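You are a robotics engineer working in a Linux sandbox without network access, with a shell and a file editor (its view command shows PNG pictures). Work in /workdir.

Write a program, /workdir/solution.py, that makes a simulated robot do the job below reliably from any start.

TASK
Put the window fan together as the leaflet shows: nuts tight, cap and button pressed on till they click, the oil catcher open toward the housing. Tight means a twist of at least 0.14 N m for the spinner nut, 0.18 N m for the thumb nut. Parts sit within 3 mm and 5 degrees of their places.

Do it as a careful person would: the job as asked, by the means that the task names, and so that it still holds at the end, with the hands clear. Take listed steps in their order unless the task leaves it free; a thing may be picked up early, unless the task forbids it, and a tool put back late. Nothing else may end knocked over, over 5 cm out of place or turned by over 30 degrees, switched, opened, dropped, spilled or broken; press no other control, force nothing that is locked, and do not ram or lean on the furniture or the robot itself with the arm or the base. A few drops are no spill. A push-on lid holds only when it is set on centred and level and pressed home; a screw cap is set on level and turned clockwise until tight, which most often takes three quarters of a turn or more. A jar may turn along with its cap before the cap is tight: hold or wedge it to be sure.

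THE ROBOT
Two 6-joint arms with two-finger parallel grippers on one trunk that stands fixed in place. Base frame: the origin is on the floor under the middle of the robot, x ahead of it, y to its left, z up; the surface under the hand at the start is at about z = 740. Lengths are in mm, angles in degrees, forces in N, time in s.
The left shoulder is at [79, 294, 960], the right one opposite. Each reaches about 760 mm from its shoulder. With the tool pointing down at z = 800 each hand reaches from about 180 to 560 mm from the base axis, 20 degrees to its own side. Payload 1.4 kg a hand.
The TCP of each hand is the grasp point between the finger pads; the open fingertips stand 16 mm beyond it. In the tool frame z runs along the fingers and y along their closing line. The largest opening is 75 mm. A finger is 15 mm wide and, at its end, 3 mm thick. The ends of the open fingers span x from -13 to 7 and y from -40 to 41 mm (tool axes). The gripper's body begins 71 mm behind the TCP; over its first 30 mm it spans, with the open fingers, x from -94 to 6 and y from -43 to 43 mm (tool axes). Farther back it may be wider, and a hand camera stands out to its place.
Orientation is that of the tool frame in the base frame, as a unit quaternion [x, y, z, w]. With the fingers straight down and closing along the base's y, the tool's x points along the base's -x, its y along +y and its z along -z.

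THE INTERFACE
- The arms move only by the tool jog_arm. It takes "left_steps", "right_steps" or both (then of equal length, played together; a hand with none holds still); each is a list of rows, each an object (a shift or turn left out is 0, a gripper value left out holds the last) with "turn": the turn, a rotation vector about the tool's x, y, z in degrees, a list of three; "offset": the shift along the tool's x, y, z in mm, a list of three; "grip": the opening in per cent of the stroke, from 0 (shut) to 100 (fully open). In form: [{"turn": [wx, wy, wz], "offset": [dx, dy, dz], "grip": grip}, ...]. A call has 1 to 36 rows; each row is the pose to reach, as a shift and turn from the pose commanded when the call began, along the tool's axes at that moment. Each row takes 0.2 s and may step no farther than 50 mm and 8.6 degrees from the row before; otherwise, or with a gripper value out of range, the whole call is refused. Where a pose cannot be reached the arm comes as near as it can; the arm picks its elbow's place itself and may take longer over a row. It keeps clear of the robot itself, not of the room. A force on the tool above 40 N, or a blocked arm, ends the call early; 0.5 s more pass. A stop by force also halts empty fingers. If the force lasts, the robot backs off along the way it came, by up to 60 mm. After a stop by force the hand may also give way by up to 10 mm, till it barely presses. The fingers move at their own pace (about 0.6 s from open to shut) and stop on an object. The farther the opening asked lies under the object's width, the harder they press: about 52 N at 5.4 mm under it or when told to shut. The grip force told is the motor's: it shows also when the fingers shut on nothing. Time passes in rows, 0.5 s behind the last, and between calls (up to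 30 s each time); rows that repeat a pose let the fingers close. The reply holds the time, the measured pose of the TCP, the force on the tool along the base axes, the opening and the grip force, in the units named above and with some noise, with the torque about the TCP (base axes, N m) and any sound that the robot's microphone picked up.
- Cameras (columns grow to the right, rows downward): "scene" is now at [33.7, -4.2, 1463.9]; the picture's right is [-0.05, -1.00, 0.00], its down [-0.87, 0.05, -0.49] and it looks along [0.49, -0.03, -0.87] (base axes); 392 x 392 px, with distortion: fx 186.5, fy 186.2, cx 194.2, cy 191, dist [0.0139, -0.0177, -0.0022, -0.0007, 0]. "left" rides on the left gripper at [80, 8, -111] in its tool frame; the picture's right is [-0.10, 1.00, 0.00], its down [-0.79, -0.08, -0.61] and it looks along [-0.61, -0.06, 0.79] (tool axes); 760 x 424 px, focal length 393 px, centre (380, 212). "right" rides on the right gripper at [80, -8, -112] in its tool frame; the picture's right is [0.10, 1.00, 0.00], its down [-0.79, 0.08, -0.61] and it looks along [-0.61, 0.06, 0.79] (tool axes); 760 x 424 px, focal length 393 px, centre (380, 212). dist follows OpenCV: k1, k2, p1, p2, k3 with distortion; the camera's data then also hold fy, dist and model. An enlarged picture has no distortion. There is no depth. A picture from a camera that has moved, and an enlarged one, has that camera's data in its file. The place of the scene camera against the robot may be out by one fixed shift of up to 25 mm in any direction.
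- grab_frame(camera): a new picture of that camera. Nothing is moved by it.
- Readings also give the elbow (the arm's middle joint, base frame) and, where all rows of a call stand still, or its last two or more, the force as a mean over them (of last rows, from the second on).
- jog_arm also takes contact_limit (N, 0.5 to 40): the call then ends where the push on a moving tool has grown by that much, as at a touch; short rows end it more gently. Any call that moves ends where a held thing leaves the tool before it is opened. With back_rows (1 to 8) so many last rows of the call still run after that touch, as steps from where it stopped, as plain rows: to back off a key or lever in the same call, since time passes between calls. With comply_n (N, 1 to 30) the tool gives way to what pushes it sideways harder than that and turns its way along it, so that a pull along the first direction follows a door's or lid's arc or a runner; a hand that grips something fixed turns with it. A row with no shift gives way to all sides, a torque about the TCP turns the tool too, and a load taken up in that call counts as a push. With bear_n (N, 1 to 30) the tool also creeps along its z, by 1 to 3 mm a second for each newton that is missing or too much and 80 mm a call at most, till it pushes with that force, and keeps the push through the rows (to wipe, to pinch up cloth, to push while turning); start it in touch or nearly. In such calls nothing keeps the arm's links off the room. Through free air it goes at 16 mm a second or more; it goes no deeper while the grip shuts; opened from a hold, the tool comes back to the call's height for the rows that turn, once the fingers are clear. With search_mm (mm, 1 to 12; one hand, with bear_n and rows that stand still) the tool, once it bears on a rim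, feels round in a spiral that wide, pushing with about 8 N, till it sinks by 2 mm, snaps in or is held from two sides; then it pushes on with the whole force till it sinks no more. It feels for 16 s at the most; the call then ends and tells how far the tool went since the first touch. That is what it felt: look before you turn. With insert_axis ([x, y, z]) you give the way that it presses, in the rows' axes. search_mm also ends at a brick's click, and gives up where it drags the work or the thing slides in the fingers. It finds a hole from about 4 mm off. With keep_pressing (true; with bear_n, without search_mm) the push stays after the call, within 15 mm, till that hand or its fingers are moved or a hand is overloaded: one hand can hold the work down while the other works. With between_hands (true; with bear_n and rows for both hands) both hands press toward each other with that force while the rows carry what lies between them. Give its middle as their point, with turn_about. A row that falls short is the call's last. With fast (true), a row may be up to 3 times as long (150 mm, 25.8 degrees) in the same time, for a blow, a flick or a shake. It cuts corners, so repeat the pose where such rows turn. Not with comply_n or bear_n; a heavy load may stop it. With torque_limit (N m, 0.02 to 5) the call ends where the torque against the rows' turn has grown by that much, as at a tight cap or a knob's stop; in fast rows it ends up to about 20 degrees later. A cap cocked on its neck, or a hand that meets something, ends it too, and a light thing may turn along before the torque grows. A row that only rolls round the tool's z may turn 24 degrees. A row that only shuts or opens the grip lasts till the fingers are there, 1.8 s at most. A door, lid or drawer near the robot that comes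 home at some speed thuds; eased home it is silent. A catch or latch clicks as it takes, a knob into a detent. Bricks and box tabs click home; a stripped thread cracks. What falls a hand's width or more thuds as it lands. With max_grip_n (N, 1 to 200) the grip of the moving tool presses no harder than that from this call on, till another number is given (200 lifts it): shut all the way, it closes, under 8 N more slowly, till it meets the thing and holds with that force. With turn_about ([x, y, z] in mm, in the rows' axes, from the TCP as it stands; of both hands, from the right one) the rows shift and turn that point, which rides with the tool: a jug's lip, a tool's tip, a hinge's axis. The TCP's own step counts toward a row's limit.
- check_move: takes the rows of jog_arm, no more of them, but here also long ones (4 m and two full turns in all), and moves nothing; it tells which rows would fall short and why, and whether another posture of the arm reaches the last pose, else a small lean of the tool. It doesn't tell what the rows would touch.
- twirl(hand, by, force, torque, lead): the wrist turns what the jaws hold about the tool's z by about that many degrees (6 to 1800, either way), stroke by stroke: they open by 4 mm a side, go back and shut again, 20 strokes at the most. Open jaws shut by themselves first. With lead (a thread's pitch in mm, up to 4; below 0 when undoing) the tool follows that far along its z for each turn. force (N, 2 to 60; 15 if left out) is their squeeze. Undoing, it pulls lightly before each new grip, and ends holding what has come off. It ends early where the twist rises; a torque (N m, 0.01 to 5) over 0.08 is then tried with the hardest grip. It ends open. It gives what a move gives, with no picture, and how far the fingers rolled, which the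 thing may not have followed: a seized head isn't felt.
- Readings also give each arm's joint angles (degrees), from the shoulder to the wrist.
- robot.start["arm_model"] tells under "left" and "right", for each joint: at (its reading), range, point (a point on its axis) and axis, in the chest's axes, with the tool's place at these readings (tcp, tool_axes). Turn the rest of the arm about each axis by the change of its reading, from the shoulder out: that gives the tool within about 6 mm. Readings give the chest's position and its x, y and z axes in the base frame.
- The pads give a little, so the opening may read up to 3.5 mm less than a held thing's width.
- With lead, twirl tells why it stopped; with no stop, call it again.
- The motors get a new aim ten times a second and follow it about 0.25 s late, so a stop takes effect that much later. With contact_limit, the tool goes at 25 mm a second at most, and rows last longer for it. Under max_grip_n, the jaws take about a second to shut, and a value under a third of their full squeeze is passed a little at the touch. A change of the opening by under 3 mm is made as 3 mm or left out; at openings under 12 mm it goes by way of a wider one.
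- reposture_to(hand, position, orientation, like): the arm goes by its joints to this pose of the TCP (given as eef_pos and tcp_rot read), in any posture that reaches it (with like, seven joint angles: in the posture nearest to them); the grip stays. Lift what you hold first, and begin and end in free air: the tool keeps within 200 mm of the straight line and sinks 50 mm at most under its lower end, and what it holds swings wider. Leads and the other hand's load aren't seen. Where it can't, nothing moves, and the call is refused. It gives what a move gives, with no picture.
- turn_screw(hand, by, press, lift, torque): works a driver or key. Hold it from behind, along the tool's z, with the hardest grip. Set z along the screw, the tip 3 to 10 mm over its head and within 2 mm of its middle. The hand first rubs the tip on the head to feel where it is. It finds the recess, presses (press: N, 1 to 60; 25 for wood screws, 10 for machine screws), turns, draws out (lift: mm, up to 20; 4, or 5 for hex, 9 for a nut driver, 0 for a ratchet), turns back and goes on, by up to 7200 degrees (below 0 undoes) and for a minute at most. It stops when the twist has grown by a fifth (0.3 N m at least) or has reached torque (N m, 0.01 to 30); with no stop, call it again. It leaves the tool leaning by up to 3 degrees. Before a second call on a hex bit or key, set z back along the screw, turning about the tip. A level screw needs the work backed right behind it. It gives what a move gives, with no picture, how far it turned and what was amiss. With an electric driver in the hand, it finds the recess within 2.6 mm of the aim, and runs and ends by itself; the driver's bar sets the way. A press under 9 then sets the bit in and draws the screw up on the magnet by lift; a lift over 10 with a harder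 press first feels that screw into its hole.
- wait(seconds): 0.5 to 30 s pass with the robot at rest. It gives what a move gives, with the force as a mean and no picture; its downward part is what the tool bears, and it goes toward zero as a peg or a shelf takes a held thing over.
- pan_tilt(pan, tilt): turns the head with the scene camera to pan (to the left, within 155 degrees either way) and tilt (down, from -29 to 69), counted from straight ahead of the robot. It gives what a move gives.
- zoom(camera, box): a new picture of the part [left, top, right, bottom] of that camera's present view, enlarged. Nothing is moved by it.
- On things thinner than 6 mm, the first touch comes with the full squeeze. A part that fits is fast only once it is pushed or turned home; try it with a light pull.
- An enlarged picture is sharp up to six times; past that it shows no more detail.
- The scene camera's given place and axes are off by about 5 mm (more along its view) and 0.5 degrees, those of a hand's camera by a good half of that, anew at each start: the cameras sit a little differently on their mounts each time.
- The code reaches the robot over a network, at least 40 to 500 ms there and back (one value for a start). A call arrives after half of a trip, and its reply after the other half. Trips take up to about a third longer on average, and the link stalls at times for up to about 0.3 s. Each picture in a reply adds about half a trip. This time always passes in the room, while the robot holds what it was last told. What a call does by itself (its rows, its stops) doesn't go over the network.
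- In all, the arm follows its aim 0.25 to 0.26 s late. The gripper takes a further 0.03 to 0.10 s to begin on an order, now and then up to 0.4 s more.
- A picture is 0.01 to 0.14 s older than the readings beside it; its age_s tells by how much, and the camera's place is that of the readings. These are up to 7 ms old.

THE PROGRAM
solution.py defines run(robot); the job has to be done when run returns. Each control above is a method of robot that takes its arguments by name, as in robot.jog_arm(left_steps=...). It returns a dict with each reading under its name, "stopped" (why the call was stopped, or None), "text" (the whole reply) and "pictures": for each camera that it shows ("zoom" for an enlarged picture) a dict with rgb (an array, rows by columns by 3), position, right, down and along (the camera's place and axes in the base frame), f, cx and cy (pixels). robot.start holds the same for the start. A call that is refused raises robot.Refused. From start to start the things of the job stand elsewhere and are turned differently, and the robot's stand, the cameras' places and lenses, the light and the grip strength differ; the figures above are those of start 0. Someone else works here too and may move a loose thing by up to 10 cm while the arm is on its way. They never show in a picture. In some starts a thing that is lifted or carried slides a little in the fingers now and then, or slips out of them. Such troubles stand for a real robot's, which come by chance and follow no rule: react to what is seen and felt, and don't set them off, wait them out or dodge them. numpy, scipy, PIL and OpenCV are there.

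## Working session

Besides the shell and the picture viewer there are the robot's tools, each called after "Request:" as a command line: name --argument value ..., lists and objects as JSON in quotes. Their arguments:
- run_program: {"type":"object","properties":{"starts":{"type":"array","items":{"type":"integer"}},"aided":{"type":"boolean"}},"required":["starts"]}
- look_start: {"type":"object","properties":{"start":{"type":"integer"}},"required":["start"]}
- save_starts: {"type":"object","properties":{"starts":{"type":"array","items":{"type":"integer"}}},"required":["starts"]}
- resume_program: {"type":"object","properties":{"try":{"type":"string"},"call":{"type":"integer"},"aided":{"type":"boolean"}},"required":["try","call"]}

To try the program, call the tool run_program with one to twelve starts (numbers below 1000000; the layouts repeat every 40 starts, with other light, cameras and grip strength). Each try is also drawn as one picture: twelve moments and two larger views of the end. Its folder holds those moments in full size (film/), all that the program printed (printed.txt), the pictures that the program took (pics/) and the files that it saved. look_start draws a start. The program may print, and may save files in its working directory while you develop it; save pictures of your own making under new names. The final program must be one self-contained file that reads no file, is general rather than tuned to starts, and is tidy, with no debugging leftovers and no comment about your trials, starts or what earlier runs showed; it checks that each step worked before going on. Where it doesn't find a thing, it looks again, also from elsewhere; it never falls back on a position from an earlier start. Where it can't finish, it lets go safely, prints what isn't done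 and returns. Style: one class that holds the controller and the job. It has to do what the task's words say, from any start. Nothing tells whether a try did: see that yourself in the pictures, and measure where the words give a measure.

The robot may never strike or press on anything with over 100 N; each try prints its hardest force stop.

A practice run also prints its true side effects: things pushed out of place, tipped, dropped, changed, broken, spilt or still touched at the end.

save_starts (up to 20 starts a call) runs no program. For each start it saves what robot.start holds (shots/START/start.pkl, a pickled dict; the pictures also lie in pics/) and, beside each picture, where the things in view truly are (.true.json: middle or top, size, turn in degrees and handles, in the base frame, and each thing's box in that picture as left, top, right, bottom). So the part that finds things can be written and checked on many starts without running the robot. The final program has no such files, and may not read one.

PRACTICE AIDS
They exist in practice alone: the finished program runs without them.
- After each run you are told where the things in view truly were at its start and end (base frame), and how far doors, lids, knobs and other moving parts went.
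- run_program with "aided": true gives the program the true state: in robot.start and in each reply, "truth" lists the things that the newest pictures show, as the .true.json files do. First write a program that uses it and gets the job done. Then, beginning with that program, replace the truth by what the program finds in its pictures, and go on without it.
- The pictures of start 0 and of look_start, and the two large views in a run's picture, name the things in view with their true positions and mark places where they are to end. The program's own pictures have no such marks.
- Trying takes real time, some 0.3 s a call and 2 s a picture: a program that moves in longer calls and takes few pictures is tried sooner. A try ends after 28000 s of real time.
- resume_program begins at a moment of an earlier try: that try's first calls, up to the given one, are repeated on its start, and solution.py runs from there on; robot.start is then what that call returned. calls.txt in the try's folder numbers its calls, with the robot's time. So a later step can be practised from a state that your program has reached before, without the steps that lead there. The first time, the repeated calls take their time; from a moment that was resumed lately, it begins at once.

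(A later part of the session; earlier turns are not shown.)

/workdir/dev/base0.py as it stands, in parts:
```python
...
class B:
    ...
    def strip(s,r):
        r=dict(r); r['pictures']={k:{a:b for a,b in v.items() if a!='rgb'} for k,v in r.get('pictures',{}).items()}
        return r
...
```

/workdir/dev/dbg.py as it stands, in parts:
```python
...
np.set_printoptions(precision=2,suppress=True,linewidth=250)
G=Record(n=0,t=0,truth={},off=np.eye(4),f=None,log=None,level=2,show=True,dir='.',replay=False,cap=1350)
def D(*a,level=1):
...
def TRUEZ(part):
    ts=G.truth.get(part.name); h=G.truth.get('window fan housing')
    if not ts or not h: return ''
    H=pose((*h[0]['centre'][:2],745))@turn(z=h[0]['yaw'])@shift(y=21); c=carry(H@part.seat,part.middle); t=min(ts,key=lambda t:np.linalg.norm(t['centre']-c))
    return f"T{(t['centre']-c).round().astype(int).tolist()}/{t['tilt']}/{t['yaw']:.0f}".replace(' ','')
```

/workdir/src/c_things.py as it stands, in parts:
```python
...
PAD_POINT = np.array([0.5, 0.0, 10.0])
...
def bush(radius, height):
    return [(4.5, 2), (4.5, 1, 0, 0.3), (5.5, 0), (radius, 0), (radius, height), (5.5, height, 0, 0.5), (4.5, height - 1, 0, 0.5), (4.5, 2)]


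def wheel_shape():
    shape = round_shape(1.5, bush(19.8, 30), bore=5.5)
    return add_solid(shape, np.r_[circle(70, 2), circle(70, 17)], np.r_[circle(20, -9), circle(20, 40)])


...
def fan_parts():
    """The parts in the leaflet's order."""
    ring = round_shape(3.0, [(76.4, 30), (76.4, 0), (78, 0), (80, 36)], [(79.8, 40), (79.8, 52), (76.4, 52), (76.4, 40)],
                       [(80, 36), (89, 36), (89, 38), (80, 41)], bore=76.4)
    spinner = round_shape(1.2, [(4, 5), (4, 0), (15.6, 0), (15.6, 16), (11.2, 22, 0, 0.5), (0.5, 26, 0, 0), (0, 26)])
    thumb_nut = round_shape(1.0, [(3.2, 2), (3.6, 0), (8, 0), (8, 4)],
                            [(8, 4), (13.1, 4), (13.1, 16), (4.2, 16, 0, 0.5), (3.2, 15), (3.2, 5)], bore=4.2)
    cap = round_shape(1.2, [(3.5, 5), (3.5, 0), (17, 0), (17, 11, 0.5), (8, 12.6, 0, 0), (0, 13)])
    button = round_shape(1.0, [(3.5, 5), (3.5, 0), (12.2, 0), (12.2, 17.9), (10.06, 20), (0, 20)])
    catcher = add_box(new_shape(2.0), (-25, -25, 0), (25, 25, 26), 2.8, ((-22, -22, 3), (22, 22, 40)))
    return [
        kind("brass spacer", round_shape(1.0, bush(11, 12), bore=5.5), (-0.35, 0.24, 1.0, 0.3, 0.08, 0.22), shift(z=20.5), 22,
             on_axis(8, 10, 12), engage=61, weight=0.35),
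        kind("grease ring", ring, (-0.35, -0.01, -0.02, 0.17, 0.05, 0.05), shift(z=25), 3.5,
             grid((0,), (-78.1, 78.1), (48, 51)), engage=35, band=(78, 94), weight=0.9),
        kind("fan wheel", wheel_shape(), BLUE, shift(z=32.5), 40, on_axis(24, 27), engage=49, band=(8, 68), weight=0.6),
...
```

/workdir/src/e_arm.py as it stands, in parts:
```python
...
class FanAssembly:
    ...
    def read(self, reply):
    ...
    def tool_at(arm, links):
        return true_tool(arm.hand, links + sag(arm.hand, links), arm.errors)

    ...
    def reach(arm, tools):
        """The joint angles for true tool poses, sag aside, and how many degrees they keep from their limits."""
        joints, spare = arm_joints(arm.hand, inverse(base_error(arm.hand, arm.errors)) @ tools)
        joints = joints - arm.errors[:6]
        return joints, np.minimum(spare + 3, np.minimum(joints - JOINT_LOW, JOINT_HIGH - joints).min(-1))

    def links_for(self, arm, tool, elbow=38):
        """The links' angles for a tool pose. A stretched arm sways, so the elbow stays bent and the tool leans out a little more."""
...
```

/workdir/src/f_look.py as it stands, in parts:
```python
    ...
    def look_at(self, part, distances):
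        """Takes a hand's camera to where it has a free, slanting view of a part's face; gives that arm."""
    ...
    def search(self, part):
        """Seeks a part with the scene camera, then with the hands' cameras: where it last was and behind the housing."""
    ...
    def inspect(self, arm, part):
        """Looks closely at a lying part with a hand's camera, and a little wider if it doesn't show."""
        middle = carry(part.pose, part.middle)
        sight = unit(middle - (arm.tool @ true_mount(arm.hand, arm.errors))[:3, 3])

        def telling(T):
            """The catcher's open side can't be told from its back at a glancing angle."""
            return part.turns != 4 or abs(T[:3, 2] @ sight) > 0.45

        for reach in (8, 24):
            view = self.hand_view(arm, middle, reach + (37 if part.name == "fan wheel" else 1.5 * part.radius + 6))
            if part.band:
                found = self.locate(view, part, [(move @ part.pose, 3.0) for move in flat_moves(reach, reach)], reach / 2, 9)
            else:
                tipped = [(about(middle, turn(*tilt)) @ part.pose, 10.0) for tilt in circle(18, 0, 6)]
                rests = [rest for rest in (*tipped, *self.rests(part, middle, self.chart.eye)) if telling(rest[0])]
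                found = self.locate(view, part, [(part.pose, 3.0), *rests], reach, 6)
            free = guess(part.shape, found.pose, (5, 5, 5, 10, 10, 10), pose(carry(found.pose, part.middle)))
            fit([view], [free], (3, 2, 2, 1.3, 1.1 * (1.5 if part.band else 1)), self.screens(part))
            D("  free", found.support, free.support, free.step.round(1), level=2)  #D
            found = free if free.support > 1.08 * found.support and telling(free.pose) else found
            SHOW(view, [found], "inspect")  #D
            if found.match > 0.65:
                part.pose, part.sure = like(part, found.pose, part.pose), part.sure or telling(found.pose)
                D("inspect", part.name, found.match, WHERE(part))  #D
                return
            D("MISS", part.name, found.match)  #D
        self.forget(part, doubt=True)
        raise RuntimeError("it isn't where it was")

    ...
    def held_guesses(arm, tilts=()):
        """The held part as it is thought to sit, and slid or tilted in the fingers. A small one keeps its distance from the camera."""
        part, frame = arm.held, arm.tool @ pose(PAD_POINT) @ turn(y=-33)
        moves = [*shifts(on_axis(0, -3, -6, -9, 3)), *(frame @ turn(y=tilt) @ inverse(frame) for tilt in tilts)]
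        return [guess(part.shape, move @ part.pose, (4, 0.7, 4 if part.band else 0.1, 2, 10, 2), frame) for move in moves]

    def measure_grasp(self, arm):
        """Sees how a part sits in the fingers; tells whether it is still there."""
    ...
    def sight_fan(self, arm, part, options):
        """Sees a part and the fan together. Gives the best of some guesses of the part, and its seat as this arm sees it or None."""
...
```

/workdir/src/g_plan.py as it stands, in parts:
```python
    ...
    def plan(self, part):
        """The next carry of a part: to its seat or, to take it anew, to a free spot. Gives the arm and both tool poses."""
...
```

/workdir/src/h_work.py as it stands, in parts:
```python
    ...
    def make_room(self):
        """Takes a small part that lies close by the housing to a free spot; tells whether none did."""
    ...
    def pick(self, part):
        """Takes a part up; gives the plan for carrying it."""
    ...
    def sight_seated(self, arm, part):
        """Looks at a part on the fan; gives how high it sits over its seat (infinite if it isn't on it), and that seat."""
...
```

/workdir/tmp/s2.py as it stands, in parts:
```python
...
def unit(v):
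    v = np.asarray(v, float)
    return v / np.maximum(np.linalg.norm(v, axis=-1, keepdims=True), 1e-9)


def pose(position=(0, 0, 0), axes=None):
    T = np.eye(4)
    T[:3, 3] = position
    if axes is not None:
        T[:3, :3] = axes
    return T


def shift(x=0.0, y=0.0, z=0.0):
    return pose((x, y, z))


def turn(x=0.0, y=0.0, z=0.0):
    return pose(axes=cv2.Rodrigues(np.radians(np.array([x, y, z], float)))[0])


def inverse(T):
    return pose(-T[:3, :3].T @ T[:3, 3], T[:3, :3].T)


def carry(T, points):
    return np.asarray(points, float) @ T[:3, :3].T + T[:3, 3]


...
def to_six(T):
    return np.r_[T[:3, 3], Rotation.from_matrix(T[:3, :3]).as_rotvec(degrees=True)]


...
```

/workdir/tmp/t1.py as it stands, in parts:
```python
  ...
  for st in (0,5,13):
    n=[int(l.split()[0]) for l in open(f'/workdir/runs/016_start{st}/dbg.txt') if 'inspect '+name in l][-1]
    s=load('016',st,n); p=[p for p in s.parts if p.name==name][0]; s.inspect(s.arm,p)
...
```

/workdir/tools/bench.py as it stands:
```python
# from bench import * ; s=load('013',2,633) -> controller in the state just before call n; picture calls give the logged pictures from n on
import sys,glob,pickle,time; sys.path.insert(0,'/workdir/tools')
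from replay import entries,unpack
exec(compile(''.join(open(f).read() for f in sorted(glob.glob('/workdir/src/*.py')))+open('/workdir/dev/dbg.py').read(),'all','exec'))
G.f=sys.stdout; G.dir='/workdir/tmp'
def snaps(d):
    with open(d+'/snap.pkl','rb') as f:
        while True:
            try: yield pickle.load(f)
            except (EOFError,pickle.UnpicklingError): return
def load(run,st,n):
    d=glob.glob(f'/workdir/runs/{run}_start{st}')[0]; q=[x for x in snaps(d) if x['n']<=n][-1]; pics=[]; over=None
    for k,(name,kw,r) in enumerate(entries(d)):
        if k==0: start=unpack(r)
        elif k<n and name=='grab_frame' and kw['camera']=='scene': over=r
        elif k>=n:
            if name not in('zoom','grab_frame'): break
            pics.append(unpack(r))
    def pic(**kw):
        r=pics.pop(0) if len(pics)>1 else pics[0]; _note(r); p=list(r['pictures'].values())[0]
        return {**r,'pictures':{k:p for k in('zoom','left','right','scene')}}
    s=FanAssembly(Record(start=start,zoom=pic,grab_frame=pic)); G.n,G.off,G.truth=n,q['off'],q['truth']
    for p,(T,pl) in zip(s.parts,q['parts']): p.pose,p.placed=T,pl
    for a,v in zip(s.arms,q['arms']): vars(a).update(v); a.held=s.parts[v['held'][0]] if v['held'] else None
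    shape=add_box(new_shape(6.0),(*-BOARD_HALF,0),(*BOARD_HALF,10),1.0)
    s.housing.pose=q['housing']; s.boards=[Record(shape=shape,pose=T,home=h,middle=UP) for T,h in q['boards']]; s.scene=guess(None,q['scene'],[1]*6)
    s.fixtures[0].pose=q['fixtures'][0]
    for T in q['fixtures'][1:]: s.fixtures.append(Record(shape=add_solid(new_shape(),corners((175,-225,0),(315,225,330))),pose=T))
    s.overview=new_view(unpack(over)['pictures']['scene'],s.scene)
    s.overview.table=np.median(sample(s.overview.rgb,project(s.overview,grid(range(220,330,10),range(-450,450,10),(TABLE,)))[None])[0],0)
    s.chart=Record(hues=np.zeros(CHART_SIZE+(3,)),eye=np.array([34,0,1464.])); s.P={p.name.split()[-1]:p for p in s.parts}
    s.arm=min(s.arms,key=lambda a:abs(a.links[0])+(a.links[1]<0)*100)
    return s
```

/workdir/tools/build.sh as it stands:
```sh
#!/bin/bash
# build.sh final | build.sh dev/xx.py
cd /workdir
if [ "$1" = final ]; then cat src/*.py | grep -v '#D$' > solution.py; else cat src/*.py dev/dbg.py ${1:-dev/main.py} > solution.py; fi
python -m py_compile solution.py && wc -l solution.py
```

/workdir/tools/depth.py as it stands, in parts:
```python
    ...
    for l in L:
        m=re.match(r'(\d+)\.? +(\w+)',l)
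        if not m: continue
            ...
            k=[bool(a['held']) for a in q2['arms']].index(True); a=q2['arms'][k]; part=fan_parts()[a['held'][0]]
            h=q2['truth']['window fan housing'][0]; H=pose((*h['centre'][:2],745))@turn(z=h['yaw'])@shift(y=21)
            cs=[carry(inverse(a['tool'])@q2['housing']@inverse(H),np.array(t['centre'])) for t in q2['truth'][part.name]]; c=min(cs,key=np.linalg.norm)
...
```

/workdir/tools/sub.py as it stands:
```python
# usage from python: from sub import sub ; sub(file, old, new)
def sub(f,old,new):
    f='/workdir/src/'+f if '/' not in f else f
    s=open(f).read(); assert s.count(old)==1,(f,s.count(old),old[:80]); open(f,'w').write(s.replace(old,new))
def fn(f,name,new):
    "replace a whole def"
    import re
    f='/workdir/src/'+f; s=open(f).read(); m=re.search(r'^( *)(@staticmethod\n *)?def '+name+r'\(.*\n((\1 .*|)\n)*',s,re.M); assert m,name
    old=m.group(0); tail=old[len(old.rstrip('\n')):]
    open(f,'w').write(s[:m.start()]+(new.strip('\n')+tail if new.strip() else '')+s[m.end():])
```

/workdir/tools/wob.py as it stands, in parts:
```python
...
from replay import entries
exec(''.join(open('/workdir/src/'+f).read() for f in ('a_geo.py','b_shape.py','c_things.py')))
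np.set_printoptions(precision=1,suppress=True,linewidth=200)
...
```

View /workdir/tmp/m.png

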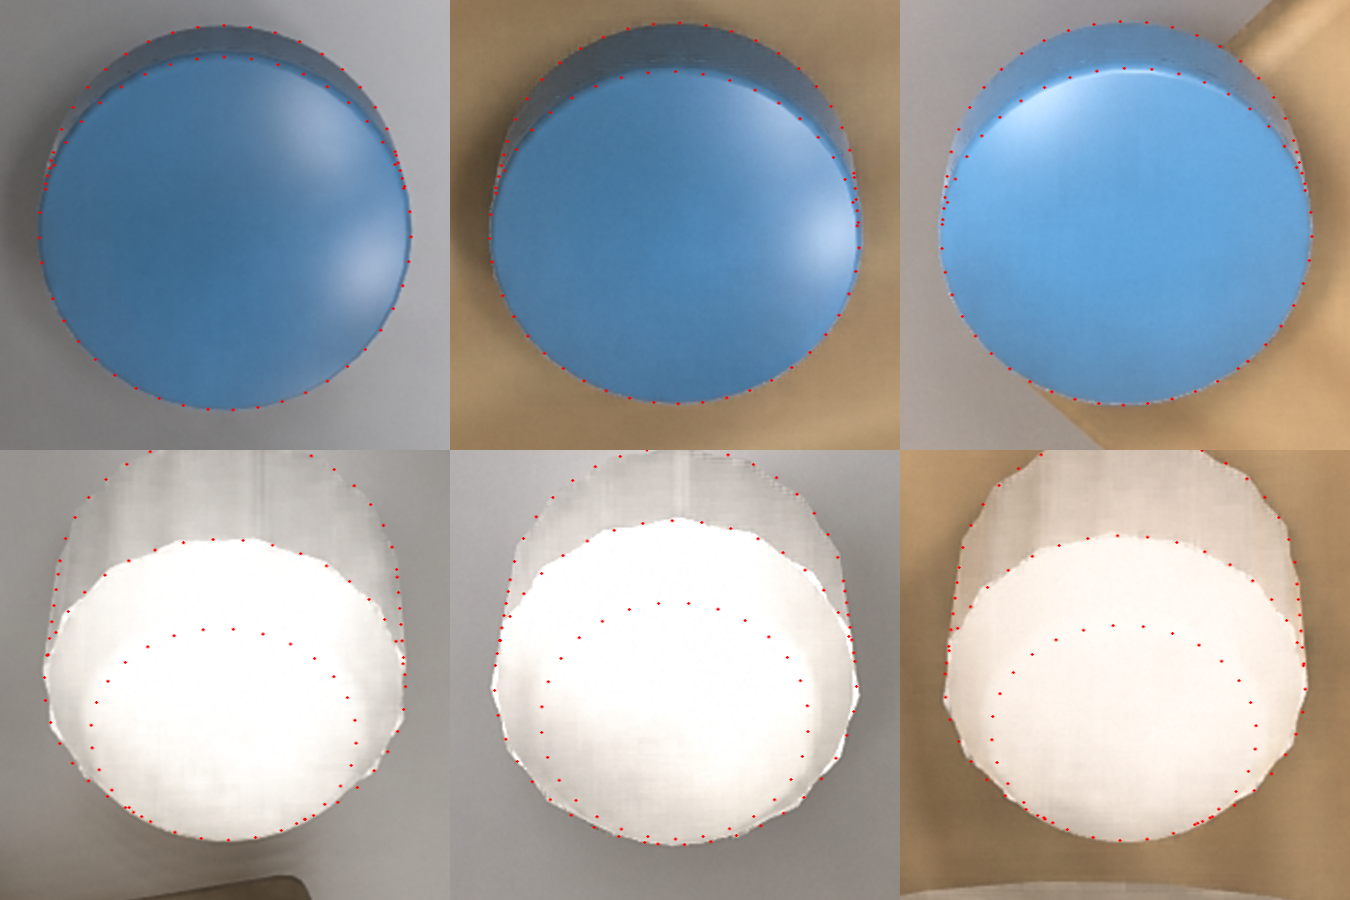

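```bash
cd /workdir; cat > tmp/p.py <<'E'
import sys; sys.path.insert(0,'/workdir/tools')
from sub import sub,fn
sub('c_things.py','(15.6, 0), (15.6, 16), (11.2, 22, 0, 0.5)','(15.85, 0), (15.85, 16.2), (11.3, 22.2, 0, 0.3)')
sub('c_things.py','(17, 0), (17, 11, 0.5)','(16.72, 0), (16.72, 10.7, 0.5)')
sub('c_things.py','bush(19.8, 30)','bush(19.95, 30)')
E
python3 tmp/p.py; cat > tools/t_held.py <<'E'
# offline: measure_grasp on logged picks; error against truth at the seat, along / across the sight
from bench import *
import re,io
run=sys.argv[1]; out={}; G.f=io.StringIO(); G.show=False; t0=time.time()
for st in sys.argv[2:]:
    d=f'/workdir/runs/{run}_start{st}'; S=list(snaps(d)); L=open(d+'/dbg.txt').read().split('\n'); pick=None
    for l in L:
        m=re.match(r'(\d+)\.? +(\w+)',l)
        if not m: continue
        n,w=int(m[1]),m[2]
        if w=='gripped': pick=[n]
        if pick and w=='held' and len(pick)==1: pick.append(n)
        if pick and w=='seat': last=n
        if pick and w=='lower' and len(pick)==2:
            q2=[q for q in S if q['n']<=last][-1]; k=[bool(a['held']) for a in q2['arms']].index(True); a=q2['arms'][k]
            s=load(run,st,pick[1]); arm=s.arms[k]; part=arm.held; ok=s.measure_grasp(arm); g1=arm.grasp
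            s=load(run,st,last-(not part.band)); arm=s.arms[k]; part=arm.held; arm.grasp=g1; part.pose=arm.tool@g1
            f,seat=s.sight_fan(arm,part,s.held_guesses(arm)); g2=inverse(arm.tool)@f.pose
            h=q2['truth']['window fan housing'][0]; H=pose((*h['centre'][:2],745))@turn(z=h['yaw'])@shift(y=21)
            cs=[carry(inverse(a['tool'])@q2['housing']@inverse(H),np.array(t['centre'])) for t in q2['truth'][part.name]]; c=min(cs,key=np.linalg.norm)
            sight=unit(c-(80,0,-112)); e=[(carry(g,part.middle)-c)@sight for g in(g1,g2)]; x=np.linalg.norm(np.cross(carry(g2,part.middle)-c,sight))
            out.setdefault(part.name,[]).append(f"{st}:{e[0]:+.0f}{'' if ok else '!'}/{e[1]:+.0f}x{x:.0f}"+(f"m{f.match:.2f}" if f.match<.75 else '')+('NOSEAT' if seat is None else '')); pick=None
for k,v in out.items(): print(k,*v)
print(time.time()-t0)
E
cd tools; (python3 t_held.py 016 0 1 2 5 > ../tmp/1.txt 2>&1 &) ; python3 t_held.py 016 8 13 15; sleep 20; cat ../tmp/1.txt
```

```text
brass spacer 8:+1/+1x1 13:+0/+0x0 15:-0/-0x0
grease ring 8:+1/+1x1 13:+1/+1x0 15:+0/+0x1
fan wheel 8:-1/-1x3 13:-0/-0x2 15:-1/-0x1
red washer 8:+2/+2x1 8:+1/+1x1 13:+0/+0x1 13:-0/-0x1 15:+0/+1x1 15:+0/+0x1
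spinner nut 8:+1/+1x1 13:+1/+0x1 15:-0/-0x0
fan guard 8:+1/+1x1m0.75 8:+1/+1x1 13:+1/+1x1 15:+1/+1x1
thumb nut 8:+1/+1x0 8:-1/-1x1 13:+0/+0x1 13:-0/-0x1 15:-0/-0x1 15:-1/-1x1
guard cap 8:+4/+4x1 8:+5/+6x0 13:+0/+0x1 15:-0/+0x2
oil catcher 8:+1/+1x1 13:+0/+1x0 15:-3/-1x1
speed button 8:-1/-1x1 13:-0/-0x0
29.548163652420044
brass spacer 0:+1/+1x1 1:+1/+1x0 2:+0/+0x1 5:+0/+0x0
grease ring 0:-1/-0x1 1:-0/+0x1 2:+2/+2x0 5:+1/+1x1
fan wheel 0:+0/+1x2 1:+1/+1x3 2:+0/+0x1 5:-1/+0x1
red washer 0:+1/+1x1 1:+1/+1x1 2:+0/+0x1 2:+1/+1x0 5:-0/+0x1
spinner nut 0:-2/-2x1 1:+0/+0x1 2:+0/+0x1 5:+2/+2x0
fan guard 0:+1/+1x2 1:+1/+1x1 2:+1/+1x1 5:+1/+1x1
thumb nut 0:+0/+0x1 0:-2/-2x2 1:+0/+0x0 1:-1/-1x0 2:-0/+0x1 2:-1/-1x0 5:+1/+1x1 5:-1/-1x0
guard cap 0:-0/-0x2 1:-0/+0x1 5:+1/+1x1
oil catcher 0:-1/-1x1 1:+2/-1x1 5:-2/-0x0
speed button 0:-1/-1x1 1:-1/-1x0 5:-1/-1x1
32.11265015602112
```

```bash
cd /workdir; cat > tools/t_gap.py <<'E'
# offline: sight_seated and inspect on logged moments
from bench import *
import re,io
run=sys.argv[1]; out={}; G.f=io.StringIO(); G.show=False; bad=[]
for st in sys.argv[2:]:
    d=f'/workdir/runs/{run}_start{st}'; done=0
    for l in open(d+'/dbg.txt'):
        m=re.match(r'(\d+)\.? +(\w+)',l)
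        if not m: continue
        n,w=int(m[1]),m[2]
        if w=='DONE': done+=1
        if w=='gap':
            band=fan_parts()[done].band; s=load(run,st,n-(not band)); part=s.parts[done]; g,seat=s.sight_seated(s.arm,part); z=int(TRUEZ(part).split(',')[2].split(']')[0])
            out.setdefault(part.name,[]).append(f"{g-z:+.0f}" if abs(g-z)<2 else f"({st}:{n} {g:.1f} T{z})")
        if w=='inspect':
            s=load(run,st,n); part=s.parts[done]; G.f=io.StringIO()
            try:
                s.inspect(s.arm,part); t=G.f.getvalue().strip().split('\n')[-1]; e=np.array(re.search(r'err \[(.*?)\]',t)[1].split(),float)
                if np.linalg.norm(e)>4.2 or part.turns==4: bad.append(f"{st}:{n} {part.name} {re.search(r' (\d\.\d\d) ',t)[1]} {re.search('tilt.*?yaw',t)[0]} e{e} sure {part.sure} j3 {s.arm.links[2]:.0f}")
            except RuntimeError as e: bad.append(f'{st}:{n} {part.name} FAIL')
for k,v in out.items(): print(k,*v)
print(*bad,sep='\n')
E
cd tools; (python3 t_gap.py 016 0 1 2 5 > ../tmp/1.txt 2>&1 &) ; python3 t_gap.py 016 8 13 15; sleep 25; cat ../tmp/1.txt
```

```text
brass spacer (8:178 -2.4 T0) -0 +0
grease ring -1 -1 -1
fan wheel +1 +1 +1
red washer -0 -0 +0 -0 +0 (13:414 inf T0) +0 +0 +0
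spinner nut +0 +0 +1 +0 +0 +1 +0 +0 +1
fan guard -1 -1 -0 -1 -1 -1
thumb nut -0 -0 +0 +0 +0 +0 -0 +0 -0 +0 -0 +1 -0 -1 +1 +1 +0 +0
guard cap +0 +1 +1
oil catcher +2 +0 +0
speed button -1 -0
8:153 brass spacer 0.99 tilt 1 dir -115 yaw e[3.2 3.2 0.9] sure True j3 77
8:234 grease ring 0.94 tilt 1 dir -118 yaw e[4.2 2.3 1.4] sure True j3 40
8:264 fan wheel 1.00 tilt 5 dir 176 yaw e[-0.2  5.1  1.5] sure True j3 78
8:1199 oil catcher 0.83 tilt 88 dir 154 yaw e[ 2.7  4.3 -1. ] sure False j3 59
8:1228 oil catcher 0.78 tilt 4 dir 91 yaw e[14.1 -0.2  1.9] sure True j3 71
8:1230 oil catcher 0.84 tilt 2 dir 176 yaw e[3.7 2.8 2. ] sure True j3 79
8:1244 oil catcher 0.84 tilt 4 dir 145 yaw e[2.4 3.2 3.2] sure True j3 108
8:1259 oil catcher 0.84 tilt 89 dir 132 yaw e[1.5 3.8 0.1] sure False j3 88
13:916 oil catcher 0.92 tilt 179 dir 115 yaw e[-0.2  2.4  2.6] sure True j3 58
13:936 oil catcher 1.00 tilt 180 dir 165 yaw e[-1.7 -1.1 -0.4] sure True j3 106
15:1140 oil catcher 0.92 tilt 91 dir -31 yaw e[0.8 2.  1.9] sure True j3 46
15:1143 oil catcher 0.99 tilt 91 dir -32 yaw e[ 1.4 -1.5  2.1] sure True j3 114
15:1161 oil catcher 0.92 tilt 179 dir 129 yaw e[0.2 1.9 2.4] sure True j3 83
15:1174 oil catcher 0.98 tilt 179 dir 83 yaw e[0.1 1.4 2.4] sure True j3 90
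brass spacer +0 -0 -0 -0
grease ring -1 -0 -1 -1
fan wheel +1 +0 +1 +1
red washer -0 -0 -0 -0 -0 -0 -0 -0
spinner nut +0 +0 +0 -0 +0 +1 +0 +1 +1 +1 +0 +1
fan guard -1 -1 -1 -1
thumb nut -0 -0 +0 +1 -0 +0 -0 -0 +1 +0 +0 +0 +0 -0 +1 +0 +1 -0 +1 -0 +0 +0 +0
guard cap +1 +2 +1
oil catcher +1 +1 +0
speed button -0 -0 -0
0:831 oil catcher 0.82 tilt 0 dir -117 yaw e[ 2.6  2.2 -0. ] sure False j3 160
0:845 oil catcher 0.93 tilt 92 dir 91 yaw e[3.5 2.7 0.5] sure True j3 136
1:111 brass spacer 1.00 tilt 1 dir -145 yaw e[3.8 2.9 0.2] sure True j3 142
1:152 grease ring 0.93 tilt 1 dir -118 yaw e[4.9 0.7 1.7] sure True j3 35
1:884 oil catcher 0.91 tilt 92 dir 45 yaw e[4.5 3.2 2.6] sure True j3 114
2:229 red washer 0.96 tilt 0 dir -109 yaw e[4.6 1.3 1.5] sure True j3 41
2:542 fan guard 0.84 tilt 0 dir 110 yaw e[ 9.7 -6.   0.2] sure True j3 33
2:557 fan guard FAIL
2:581 fan guard 0.90 tilt 0 dir 94 yaw e[ 4.4 -5.3 -0. ] sure True j3 40
5:334 spinner nut 0.70 tilt 37 dir 150 yaw e[-2.7 -1.3  3.7] sure True j3 77
5:503 thumb nut 0.92 tilt 0 dir 73 yaw e[ 2.1 -2.9  2.7] sure True j3 127
5:646 thumb nut 0.96 tilt 1 dir 58 yaw e[ 2.7 -2.4  3.2] sure True j3 38
5:810 oil catcher 0.85 tilt 89 dir 124 yaw e[0.9 1.9 1.1] sure True j3 118
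5:813 oil catcher 0.88 tilt 90 dir 124 yaw e[1.9 0.5 0.5] sure False j3 124
5:817 oil catcher 0.92 tilt 97 dir 125 yaw e[ 1.  -0.6 -0.6] sure False j3 70
5:821 oil catcher 0.92 tilt 90 dir 125 yaw e[1.7 1.4 1.1] sure False j3 131
5:827 oil catcher 0.96 tilt 95 dir 124 yaw e[ 1.  -0.3 -0.5] sure False j3 73
5:841 oil catcher 0.91 tilt 180 dir 38 yaw e[-0.  -0.2  1.1] sure True j3 79
5:844 oil catcher 1.00 tilt 179 dir 84 yaw e[0.4 0.4 1.4] sure True j3 82
```

```bash
cd /workdir; cat > tmp/p.py <<'E'
import sys; sys.path.insert(0,'/workdir/tools')
from sub import sub,fn
sub('f_look.py','[(part.pose, 3.0), *rests]','[(part.pose, 3.0 if telling(part.pose) else 0.2), *rests]')
sub('/workdir/dev/dbg.py','cap=1350','cap=1500')
E
python3 tmp/p.py; tools/build.sh; cat > tmp/t2.py <<'E'
import sys; sys.path.insert(0,'/workdir/tools')
from bench import *
s=load('016',2,542); arm=s.arm; p=s.P['guard']; pl=s.plan(p); T=shift(z=35)@p.pose@pl.grasp
for dx in (0,5,10,20,40):
    t=shift(dx)@T; l=s.links_for(arm,t); print(s.reach(arm,t)[0].round(),l.round(1),(carry(s.tool_at(arm,l),PAD_POINT)-carry(t,PAD_POINT)).round(1),to_six(inverse(t)@s.tool_at(arm,l))[3:].round(1))
s=load('016',15,140); s.travel=lambda *a:None; s.make_way=lambda *a:None
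for k in('catcher','button','washer'): s.look_at(s.P[k],(190,260,340))
def pick(p): print('PICK',p.name); s.plan(p); raise KeyError
s.pick=pick
try: s.make_room()
except KeyError: pass
E
python3 tmp/t2.py; (for i in $(seq 1 100); do free -m | sed -n 2p; sleep 60; done > tmp/mem.txt 2>&1 &)
```

```text
1998 solution.py
542 plan fan guard inf direct 8.34 pick 3.59 place 1.65 TrueTraceback (most recent call last):
  File "/workdir/tmp/t2.py", line 3, in <module>
    s=load('016',2,542); arm=s.arm; p=s.P['guard']; pl=s.plan(p); T=shift(z=35)@p.pose@pl.grasp
                                                       ~~~~~~^^^
  File "all", line 1445, in plan
RuntimeError: no hand can take it as it lies
```

```bash
cd /workdir; sed -i 's/p.pose,p.placed=T,pl/p.pose,p.placed,p.done=T,pl,pl/' tools/bench.py; python3 tmp/t2.py
```

```text
542 plan fan guard 8.34 direct 8.34 pick 3.59 place 1.65 True
542   way right [0. 0. 50.] 35 [-11. 70. 40. 55. -29. -45.] [41. 55. 55. 49. 18. 36.]
[-11.  70.  32.  63. -29. -45.] [-11.   65.9  38.   58.2 -29.4 -44.9] [-0.1  0.   0. ] [ 0.8 -0.7 -0.5]
[-11.  75.  21.  68. -29. -45.] [-10.9  66.   38.   56.9 -29.4 -44.8] [-0.1  0.   0.1] [ 1.5 -1.3 -1. ]
[-11.  78.  15.  71. -29. -45.] [-10.8  66.2  38.   55.5 -29.3 -44.7] [-0.2  0.1  0.3] [ 2.2 -2.  -1.5]
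[-11.  78.  15.  71. -29. -44.] [-10.6  66.4  38.   54.  -29.3 -44.5] [-4.4  0.8  0.2] [ 3.  -2.8 -2.1]
[-10.  79.  15.  70. -29. -44.] [-10.2  66.8  38.   53.4 -29.1 -44.1] [-22.9   4.1  -2.7] [ 3.  -2.8 -2.1]
140 look left 2.70 [-2. 27. 96. 38. 1. 5.]
140 look right 3.28 [5. 26. 107. 22. -7. -55.]
140 look left 4.38 [-21. 55. 43. 55. -9. 29.]
PICK speed button
140 plan speed button 11.31 direct 9.95 pick 1.68 place 2.74 False
140   way right [0. 0. 11.] -35 [-0. 69. 51. 63. -40. -88.] [5. 41. 125. 27. 34. -70.]
```

Request:
run_program --starts '[3,4,6,7,9,10,11,15,17,19]' --aided true

```text
start 3: the program ran to its end; ended at 1861 s after 964 calls; force stops 0; side effects: none; picture: runs/017_start3/film.png
truly, at the start (base frame, mm): window fan housing middle [558.0, -53.0, 799.0], turned -88.0 degrees; brass spacer middle [312.0, 348.0, 746.0], turned 73.0 degrees; grease ring middle [673.0, 355.0, 774.0], turned -74.0 degrees; fan wheel middle [350.0, 189.0, 759.0], turned 159.0 degrees; red washer middle [674.0, 133.0, 760.0], turned -90.0 degrees; fan guard middle [621.0, -313.0, 780.0], turned -90.0 degrees; oil catcher middle [515.0, 179.0, 775.0], turned 99.0 degrees; spinner nut middle [412.0, -204.0, 763.0], turned -12.0 degrees; thumb nut middle [340.0, -243.0, 748.0], turned -1.0 degrees; thumb nut middle [467.0, -400.0, 758.0], turned 31.0 degrees; guard cap middle [356.0, -450.0, 746.0], turned -122.0 degrees; speed button middle [451.0, -278.0, 760.0], turned -70.0 degrees; fan wheel board middle [563.0, 237.0, 751.0], turned -90.0 degrees; fan guard board middle [566.0, -333.0, 745.0], turned -90.0 degrees
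truly, at the end (base frame, mm): window fan housing middle [454.0, -49.0, 799.0], turned -87.0 degrees; grease ring middle [474.0, -48.0, 796.0], turned -146.0 degrees; fan wheel middle [474.0, -47.0, 793.0], turned 102.0 degrees; fan guard middle [476.0, -48.0, 837.0], turned -87.0 degrees; oil catcher middle [355.0, -14.0, 775.0], turned 5.0 degrees; spinner nut middle [475.0, -48.0, 826.0], turned 90.0 degrees; thumb nut middle [396.0, -135.0, 854.0], turned 37.0 degrees; thumb nut middle [554.0, 39.0, 854.0], turned -164.0 degrees; guard cap middle [476.0, -48.0, 867.0], turned -100.0 degrees; speed button middle [348.0, -89.0, 786.0], turned 145.0 degrees
The fan is put together.

start 4: the program ran to its end; ended at 1727 s after 916 calls; force stops 0; side effects: none; picture: runs/017_start4/film.png
truly, at the start (base frame, mm): window fan housing middle [563.0, -4.0, 799.0], turned -86.0 degrees; brass spacer middle [422.0, 413.0, 756.0], turned -54.0 degrees; grease ring middle [630.0, 439.0, 775.0], turned 15.0 degrees; fan wheel middle [495.0, 197.0, 765.0], turned 93.0 degrees; red washer middle [674.0, 185.0, 760.0], turned -90.0 degrees; fan guard middle [608.0, -306.0, 780.0], turned 92.0 degrees; oil catcher middle [365.0, 222.0, 765.0], turned 63.0 degrees; spinner nut middle [425.0, -158.0, 763.0], turned -178.0 degrees; thumb nut middle [342.0, -303.0, 748.0], turned -79.0 degrees; thumb nut middle [468.0, -201.0, 758.0], turned -90.0 degrees; guard cap middle [422.0, -385.0, 756.0], turned -176.0 degrees; speed button middle [371.0, -182.0, 750.0], turned -1.0 degrees; fan guard board middle [564.0, -280.0, 745.0], turned -90.0 degrees; fan wheel board middle [564.0, 290.0, 751.0], turned -90.0 degrees; red lacquer tray middle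 [434.0, -735.0, 749.0], turned -90.0 degrees
truly, at the end (base frame, mm): window fan housing middle [465.0, 4.0, 799.0], turned -85.0 degrees; grease ring middle [486.0, 6.0, 796.0], turned -32.0 degrees; fan wheel middle [484.0, 7.0, 793.0], turned 93.0 degrees; fan guard middle [487.0, 5.0, 837.0], turned 95.0 degrees; oil catcher middle [365.0, 35.0, 775.0], turned -85.0 degrees; spinner nut middle [486.0, 6.0, 826.0], turned -125.0 degrees; thumb nut middle [562.0, 95.0, 854.0], turned -84.0 degrees; thumb nut middle [410.0, -84.0, 854.0], turned -39.0 degrees; guard cap middle [487.0, 5.0, 867.0], turned -92.0 degrees; speed button middle [360.0, -40.0, 786.0], turned 163.0 degrees
The fan is put together.

start 6: the program ran to its end; ended at 1674 s after 877 calls; force stops 0; side effects: none; picture: runs/017_start6/film.png
truly, at the start (base frame, mm): window fan housing middle [553.0, 12.0, 799.0], turned -87.0 degrees; brass spacer middle [413.0, 404.0, 756.0], turned -31.0 degrees; grease ring middle [661.0, 381.0, 776.0], turned -132.0 degrees; fan wheel middle [421.0, 233.0, 765.0], turned 160.0 degrees; fan guard middle [636.0, -337.0, 780.0], turned -178.0 degrees; oil catcher middle [494.0, 391.0, 775.0], turned -89.0 degrees; spinner nut middle [405.0, -286.0, 763.0], turned 31.0 degrees; thumb nut middle [371.0, -153.0, 748.0], turned 70.0 degrees; thumb nut middle [342.0, -369.0, 748.0], turned 32.0 degrees; guard cap middle [490.0, -286.0, 756.0], turned 130.0 degrees; speed button middle [340.0, -213.0, 750.0], turned -170.0 degrees; red lacquer tray middle [434.0, -735.0, 749.0], turned -90.0 degrees; fan guard board middle [568.0, -263.0, 745.0], turned -89.0 degrees; fan wheel board middle [560.0, 307.0, 751.0], turned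 -89.0 degrees
truly, at the end (base frame, mm): window fan housing middle [464.0, 20.0, 799.0], turned -87.0 degrees; grease ring middle [484.0, 21.0, 796.0], turned -162.0 degrees; fan wheel middle [486.0, 21.0, 793.0], turned -56.0 degrees; fan guard middle [484.0, 22.0, 837.0], turned -87.0 degrees; oil catcher middle [364.0, 55.0, 775.0], turned -87.0 degrees; spinner nut middle [485.0, 21.0, 826.0], turned 34.0 degrees; thumb nut middle [563.0, 109.0, 854.0], turned 141.0 degrees; thumb nut middle [406.0, -66.0, 854.0], turned 83.0 degrees; guard cap middle [484.0, 22.0, 867.0], turned -177.0 degrees; speed button middle [358.0, -20.0, 786.0], turned 22.0 degrees
The fan is put together.

start 7: the program ran to its end; ended at 2143 s after 937 calls; force stops 0; side effects: none; picture: runs/017_start7/film.png
truly, at the start (base frame, mm): window fan housing middle [550.0, -77.0, 799.0], turned 87.0 degrees; brass spacer middle [274.0, 183.0, 746.0], turned 14.0 degrees; grease ring middle [629.0, 230.0, 776.0], turned -90.0 degrees; fan wheel middle [477.0, 131.0, 765.0], turned -90.0 degrees; red washer middle [674.0, 85.0, 760.0], turned -90.0 degrees; fan guard middle [619.0, -360.0, 780.0], turned -90.0 degrees; oil catcher middle [365.0, 56.0, 765.0], turned -167.0 degrees; spinner nut middle [409.0, -230.0, 759.0], turned -11.0 degrees; thumb nut middle [493.0, -442.0, 758.0], turned 1.0 degrees; thumb nut middle [375.0, -444.0, 753.0], turned -86.0 degrees; guard cap middle [323.0, -351.0, 746.0], turned 66.0 degrees; speed button middle [493.0, -383.0, 760.0], turned 150.0 degrees; fan guard board middle [564.0, -380.0, 745.0], turned -90.0 degrees; fan wheel board middle [564.0, 190.0, 751.0], turned -90.0 degrees
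truly, at the end (base frame, mm): window fan housing middle [391.0, -91.0, 799.0], turned 87.0 degrees; grease ring middle [369.0, -90.0, 796.0], turned -142.0 degrees; fan wheel middle [369.0, -89.0, 793.0], turned 77.0 degrees; red washer middle [370.0, -90.0, 810.0], turned -167.0 degrees; fan guard middle [371.0, -89.0, 837.0], turned 87.0 degrees; oil catcher middle [488.0, -136.0, 775.0], turned 87.0 degrees; spinner nut middle [370.0, -90.0, 826.0], turned 95.0 degrees; thumb nut middle [283.0, -169.0, 854.0], turned -16.0 degrees; thumb nut middle [457.0, -11.0, 854.0], turned 61.0 degrees; guard cap middle [371.0, -89.0, 867.0], turned 43.0 degrees; speed button middle [501.0, -61.0, 786.0], turned -163.0 degrees
The fan is put together.

start 9: the program ran to its end; ended at 1598 s after 842 calls; force stops 0; side effects: none; picture: runs/017_start9/film.png
truly, at the start (base frame, mm): window fan housing middle [553.0, -158.0, 799.0], turned -95.0 degrees; brass spacer middle [511.0, 61.0, 756.0], turned -61.0 degrees; grease ring middle [669.0, 215.0, 776.0], turned 172.0 degrees; fan wheel middle [363.0, 64.0, 761.0], turned -84.0 degrees; red washer middle [674.0, 35.0, 760.0], turned -90.0 degrees; fan guard middle [619.0, -410.0, 780.0], turned -90.0 degrees; oil catcher middle [354.0, 204.0, 753.0], turned -75.0 degrees; spinner nut middle [483.0, -395.0, 763.0], turned -146.0 degrees; thumb nut middle [418.0, -580.0, 752.0], turned 35.0 degrees; thumb nut middle [381.0, -286.0, 748.0], turned 156.0 degrees; guard cap middle [324.0, -319.0, 746.0], turned 177.0 degrees; speed button middle [357.0, -454.0, 750.0], turned -11.0 degrees; fan wheel board middle [564.0, 140.0, 751.0], turned -90.0 degrees; fan guard board middle [564.0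, -430.0, 745.0], turned -90.0 degrees
truly, at the end (base frame, mm): window fan housing middle [464.0, -143.0, 799.0], turned -93.0 degrees; brass spacer middle [485.0, -144.0, 772.0], turned -85.0 degrees; grease ring middle [485.0, -144.0, 796.0], turned 115.0 degrees; fan wheel middle [485.0, -143.0, 793.0], turned 51.0 degrees; red washer middle [485.0, -144.0, 810.0], turned -133.0 degrees; fan guard middle [486.0, -144.0, 837.0], turned -93.0 degrees; oil catcher middle [368.0, -98.0, 775.0], turned -92.0 degrees; spinner nut middle [485.0, -144.0, 826.0], turned 82.0 degrees; thumb nut middle [572.0, -65.0, 854.0], turned 175.0 degrees; thumb nut middle [398.0, -223.0, 854.0], turned -92.0 degrees; guard cap middle [486.0, -144.0, 867.0], turned -5.0 degrees; speed button middle [354.0, -173.0, 786.0], turned 145.0 degrees
The fan is put together.

start 10: the program ran to its end; ended at 1717 s after 899 calls; force stops 0; side effects: none; picture: runs/017_start10/film.png
truly, at the start (base frame, mm): window fan housing middle [541.0, -154.0, 799.0], turned 88.0 degrees; brass spacer middle [477.0, 194.0, 756.0], turned 64.0 degrees; grease ring middle [735.0, 187.0, 775.0], turned 179.0 degrees; fan wheel middle [477.0, 81.0, 765.0], turned -90.0 degrees; red washer middle [674.0, 35.0, 760.0], turned -90.0 degrees; fan guard middle [660.0, -506.0, 780.0], turned 16.0 degrees; oil catcher middle [355.0, 54.0, 765.0], turned 34.0 degrees; spinner nut middle [454.0, -444.0, 763.0], turned -174.0 degrees; thumb nut middle [378.0, -353.0, 748.0], turned -12.0 degrees; thumb nut middle [360.0, -301.0, 748.0], turned 2.0 degrees; guard cap middle [417.0, -576.0, 754.0], turned -4.0 degrees; speed button middle [352.0, -496.0, 750.0], turned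 151.0 degrees; fan wheel board middle [564.0, 140.0, 751.0], turned -90.0 degrees
truly, at the end (base frame, mm): window fan housing middle [391.0, -144.0, 799.0], turned 87.0 degrees; grease ring middle [371.0, -144.0, 796.0], turned 100.0 degrees; fan wheel middle [371.0, -144.0, 793.0], turned -93.0 degrees; red washer middle [369.0, -143.0, 810.0], turned 172.0 degrees; fan guard middle [370.0, -142.0, 837.0], turned 87.0 degrees; oil catcher middle [487.0, -189.0, 775.0], turned 87.0 degrees; spinner nut middle [370.0, -143.0, 826.0], turned -78.0 degrees; thumb nut middle [457.0, -64.0, 854.0], turned 12.0 degrees; thumb nut middle [282.0, -222.0, 854.0], turned 126.0 degrees; guard cap middle [370.0, -142.0, 867.0], turned 112.0 degrees; speed button middle [500.0, -115.0, 786.0], turned 159.0 degrees
The fan is put together.

start 11: the program ran to its end; ended at 1811 s after 988 calls; force stops 0; side effects: none; picture: runs/017_start11/film.png
truly, at the start (base frame, mm): window fan housing middle [602.0, -100.0, 799.0], turned -90.0 degrees; grease ring middle [750.0, 256.0, 776.0], turned 21.0 degrees; fan wheel middle [418.0, 196.0, 761.0], turned -30.0 degrees; red washer middle [724.0, 85.0, 760.0], turned -90.0 degrees; fan guard middle [669.0, -360.0, 780.0], turned -90.0 degrees; oil catcher middle [420.0, 336.0, 765.0], turned 72.0 degrees; spinner nut middle [390.0, -287.0, 753.0], turned 88.0 degrees; thumb nut middle [406.0, -497.0, 748.0], turned 64.0 degrees; thumb nut middle [498.0, -321.0, 758.0], turned 150.0 degrees; guard cap middle [409.0, -380.0, 746.0], turned 104.0 degrees; speed button middle [534.0, -259.0, 760.0], turned 174.0 degrees; fan wheel board middle [614.0, 190.0, 751.0], turned -90.0 degrees;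 fan guard board middle [614.0, -380.0, 745.0], turned -90.0 degrees
truly, at the end (base frame, mm): window fan housing middle [456.0, -93.0, 799.0], turned -88.0 degrees; grease ring middle [477.0, -92.0, 796.0], turned -17.0 degrees; fan wheel middle [479.0, -93.0, 793.0], turned -70.0 degrees; red washer middle [477.0, -92.0, 810.0], turned -133.0 degrees; fan guard middle [478.0, -92.0, 837.0], turned -88.0 degrees; oil catcher middle [357.0, -56.0, 775.0], turned -87.0 degrees; spinner nut middle [477.0, -92.0, 826.0], turned 102.0 degrees; thumb nut middle [557.0, -5.0, 854.0], turned 177.0 degrees; thumb nut middle [398.0, -178.0, 854.0], turned -65.0 degrees; guard cap middle [478.0, -92.0, 867.0], turned -73.0 degrees; speed button middle [350.0, -132.0, 786.0], turned 34.0 degrees
The fan is put together.

start 15: the program ran to its end; ended at 2017 s after 1110 calls; force stops 0; side effects: none; picture: runs/017_start15/film.png
truly, at the start (base frame, mm): window fan housing middle [594.0, -95.0, 799.0], turned -90.0 degrees; brass spacer middle [353.0, 147.0, 746.0], turned -49.0 degrees; grease ring middle [716.0, 237.0, 776.0], turned -175.0 degrees; fan wheel middle [477.0, 110.0, 765.0], turned 82.0 degrees; red washer middle [724.0, 85.0, 760.0], turned -90.0 degrees; fan guard middle [717.0, -465.0, 779.0], turned -87.0 degrees; oil catcher middle [549.0, 275.0, 775.0], turned -90.0 degrees; spinner nut middle [429.0, -474.0, 753.0], turned -130.0 degrees; thumb nut middle [408.0, -330.0, 748.0], turned -145.0 degrees; thumb nut middle [416.0, -262.0, 748.0], turned 71.0 degrees; guard cap middle [503.0, -488.0, 756.0], turned -146.0 degrees; speed button middle [564.0, -219.0, 752.0], turned 178.0 degrees; fan wheel board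 middle [614.0, 190.0, 751.0], turned -90.0 degrees
truly, at the end (base frame, mm): window fan housing middle [462.0, -93.0, 799.0], turned -90.0 degrees; grease ring middle [483.0, -94.0, 796.0], turned 145.0 degrees; fan wheel middle [483.0, -91.0, 793.0], turned 63.0 degrees; fan guard middle [484.0, -93.0, 837.0], turned -90.0 degrees; oil catcher middle [365.0, -54.0, 775.0], turned -90.0 degrees; spinner nut middle [483.0, -93.0, 826.0], turned -71.0 degrees; thumb nut middle [566.0, -9.0, 854.0], turned -97.0 degrees; thumb nut middle [400.0, -176.0, 854.0], turned 105.0 degrees; guard cap middle [484.0, -93.0, 867.0], turned -85.0 degrees; speed button middle [352.0, -409.0, 752.0], turned -46.0 degrees
Not done: speed button. With the first of these, the fingers missed it.

start 17: the program ran to its end; ended at 1748 s after 850 calls; force stops 0; side effects: none; picture: runs/017_start17/film.png
truly, at the start (base frame, mm): window fan housing middle [566.0, -36.0, 799.0], turned -98.0 degrees; brass spacer middle [244.0, 132.0, 746.0], turned -115.0 degrees; grease ring middle [680.0, 373.0, 773.0], turned 96.0 degrees; fan wheel middle [448.0, 208.0, 765.0], turned 3.0 degrees; red washer middle [674.0, 138.0, 760.0], turned -90.0 degrees; fan guard middle [620.0, -307.0, 780.0], turned -90.0 degrees; oil catcher middle [447.0, 401.0, 771.0], turned 47.0 degrees; spinner nut middle [363.0, -208.0, 753.0], turned -117.0 degrees; thumb nut middle [408.0, -453.0, 758.0], turned -44.0 degrees; thumb nut middle [382.0, -396.0, 748.0], turned 131.0 degrees; guard cap middle [443.0, -255.0, 756.0], turned 81.0 degrees; speed button middle [375.0, -331.0, 752.0], turned 92.0 degrees; fan wheel board middle [564.0, 243.0, 751.0], turned -90.0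 degrees; fan guard board middle [565.0, -327.0, 745.0], turned -90.0 degrees; red lacquer tray middle [434.0, -785.0, 749.0], turned -90.0 degrees
truly, at the end (base frame, mm): window fan housing middle [450.0, -38.0, 799.0], turned -97.0 degrees; grease ring middle [470.0, -41.0, 796.0], turned 55.0 degrees; fan wheel middle [469.0, -40.0, 793.0], turned 135.0 degrees; fan guard middle [471.0, -41.0, 837.0], turned 83.0 degrees; oil catcher middle [358.0, 14.0, 775.0], turned -98.0 degrees; spinner nut middle [470.0, -40.0, 826.0], turned -104.0 degrees; thumb nut middle [563.0, 31.0, 854.0], turned -40.0 degrees; thumb nut middle [377.0, -112.0, 854.0], turned -154.0 degrees; guard cap middle [471.0, -41.0, 867.0], turned 34.0 degrees; speed button middle [338.0, -59.0, 786.0], turned 170.0 degrees
The fan is put together.

start 19: the program ran to its end; ended at 169 s after 102 calls; force stops 0; side effects: none; picture: runs/017_start19/film.png
truly, at the start (base frame, mm): window fan housing middle [664.0, 48.0, 799.0], turned -94.0 degrees; brass spacer middle [387.0, 388.0, 746.0], turned -145.0 degrees; grease ring middle [715.0, 361.0, 776.0], turned -89.0 degrees; fan wheel middle [565.0, 260.0, 765.0], turned -89.0 degrees; red washer middle [762.0, 217.0, 760.0], turned -89.0 degrees; fan guard middle [699.0, -201.0, 780.0], turned 97.0 degrees; oil catcher middle [513.0, 388.0, 775.0], turned 107.0 degrees; spinner nut middle [474.0, -317.0, 753.0], turned -103.0 degrees; thumb nut middle [526.0, -311.0, 758.0], turned -147.0 degrees; thumb nut middle [547.0, -379.0, 758.0], turned -87.0 degrees; guard cap middle [439.0, -133.0, 746.0], turned -119.0 degrees; speed button middle [449.0, -210.0, 750.0], turned 170.0 degrees; red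 lacquer tray middle [534.0, -685.0, 749.0], turned -90.0 degrees
truly, at the end (base frame, mm): window fan housing middle [664.0, 48.0, 799.0], turned -94.0 degrees; grease ring middle [715.0, 361.0, 776.0], turned -89.0 degrees; fan wheel middle [565.0, 260.0, 765.0], turned -89.0 degrees; red washer middle [762.0, 217.0, 760.0], turned -89.0 degrees; fan guard middle [699.0, -201.0, 780.0], turned 97.0 degrees; oil catcher middle [513.0, 388.0, 775.0], turned 107.0 degrees; spinner nut middle [474.0, -317.0, 753.0], turned -103.0 degrees; thumb nut middle [526.0, -311.0, 758.0], turned -147.0 degrees; thumb nut middle [547.0, -379.0, 758.0], turned -87.0 degrees; guard cap middle [439.0, -133.0, 746.0], turned -119.0 degrees; speed button middle [449.0, -210.0, 750.0], turned 170.0 degrees
Not done: brass spacer, grease ring, fan wheel, red washer, spinner nut, fan guard, thumb nut, thumb nut, guard cap, oil catcher, speed button. With the first of these, a hand's camera doesn't find the housing.
```

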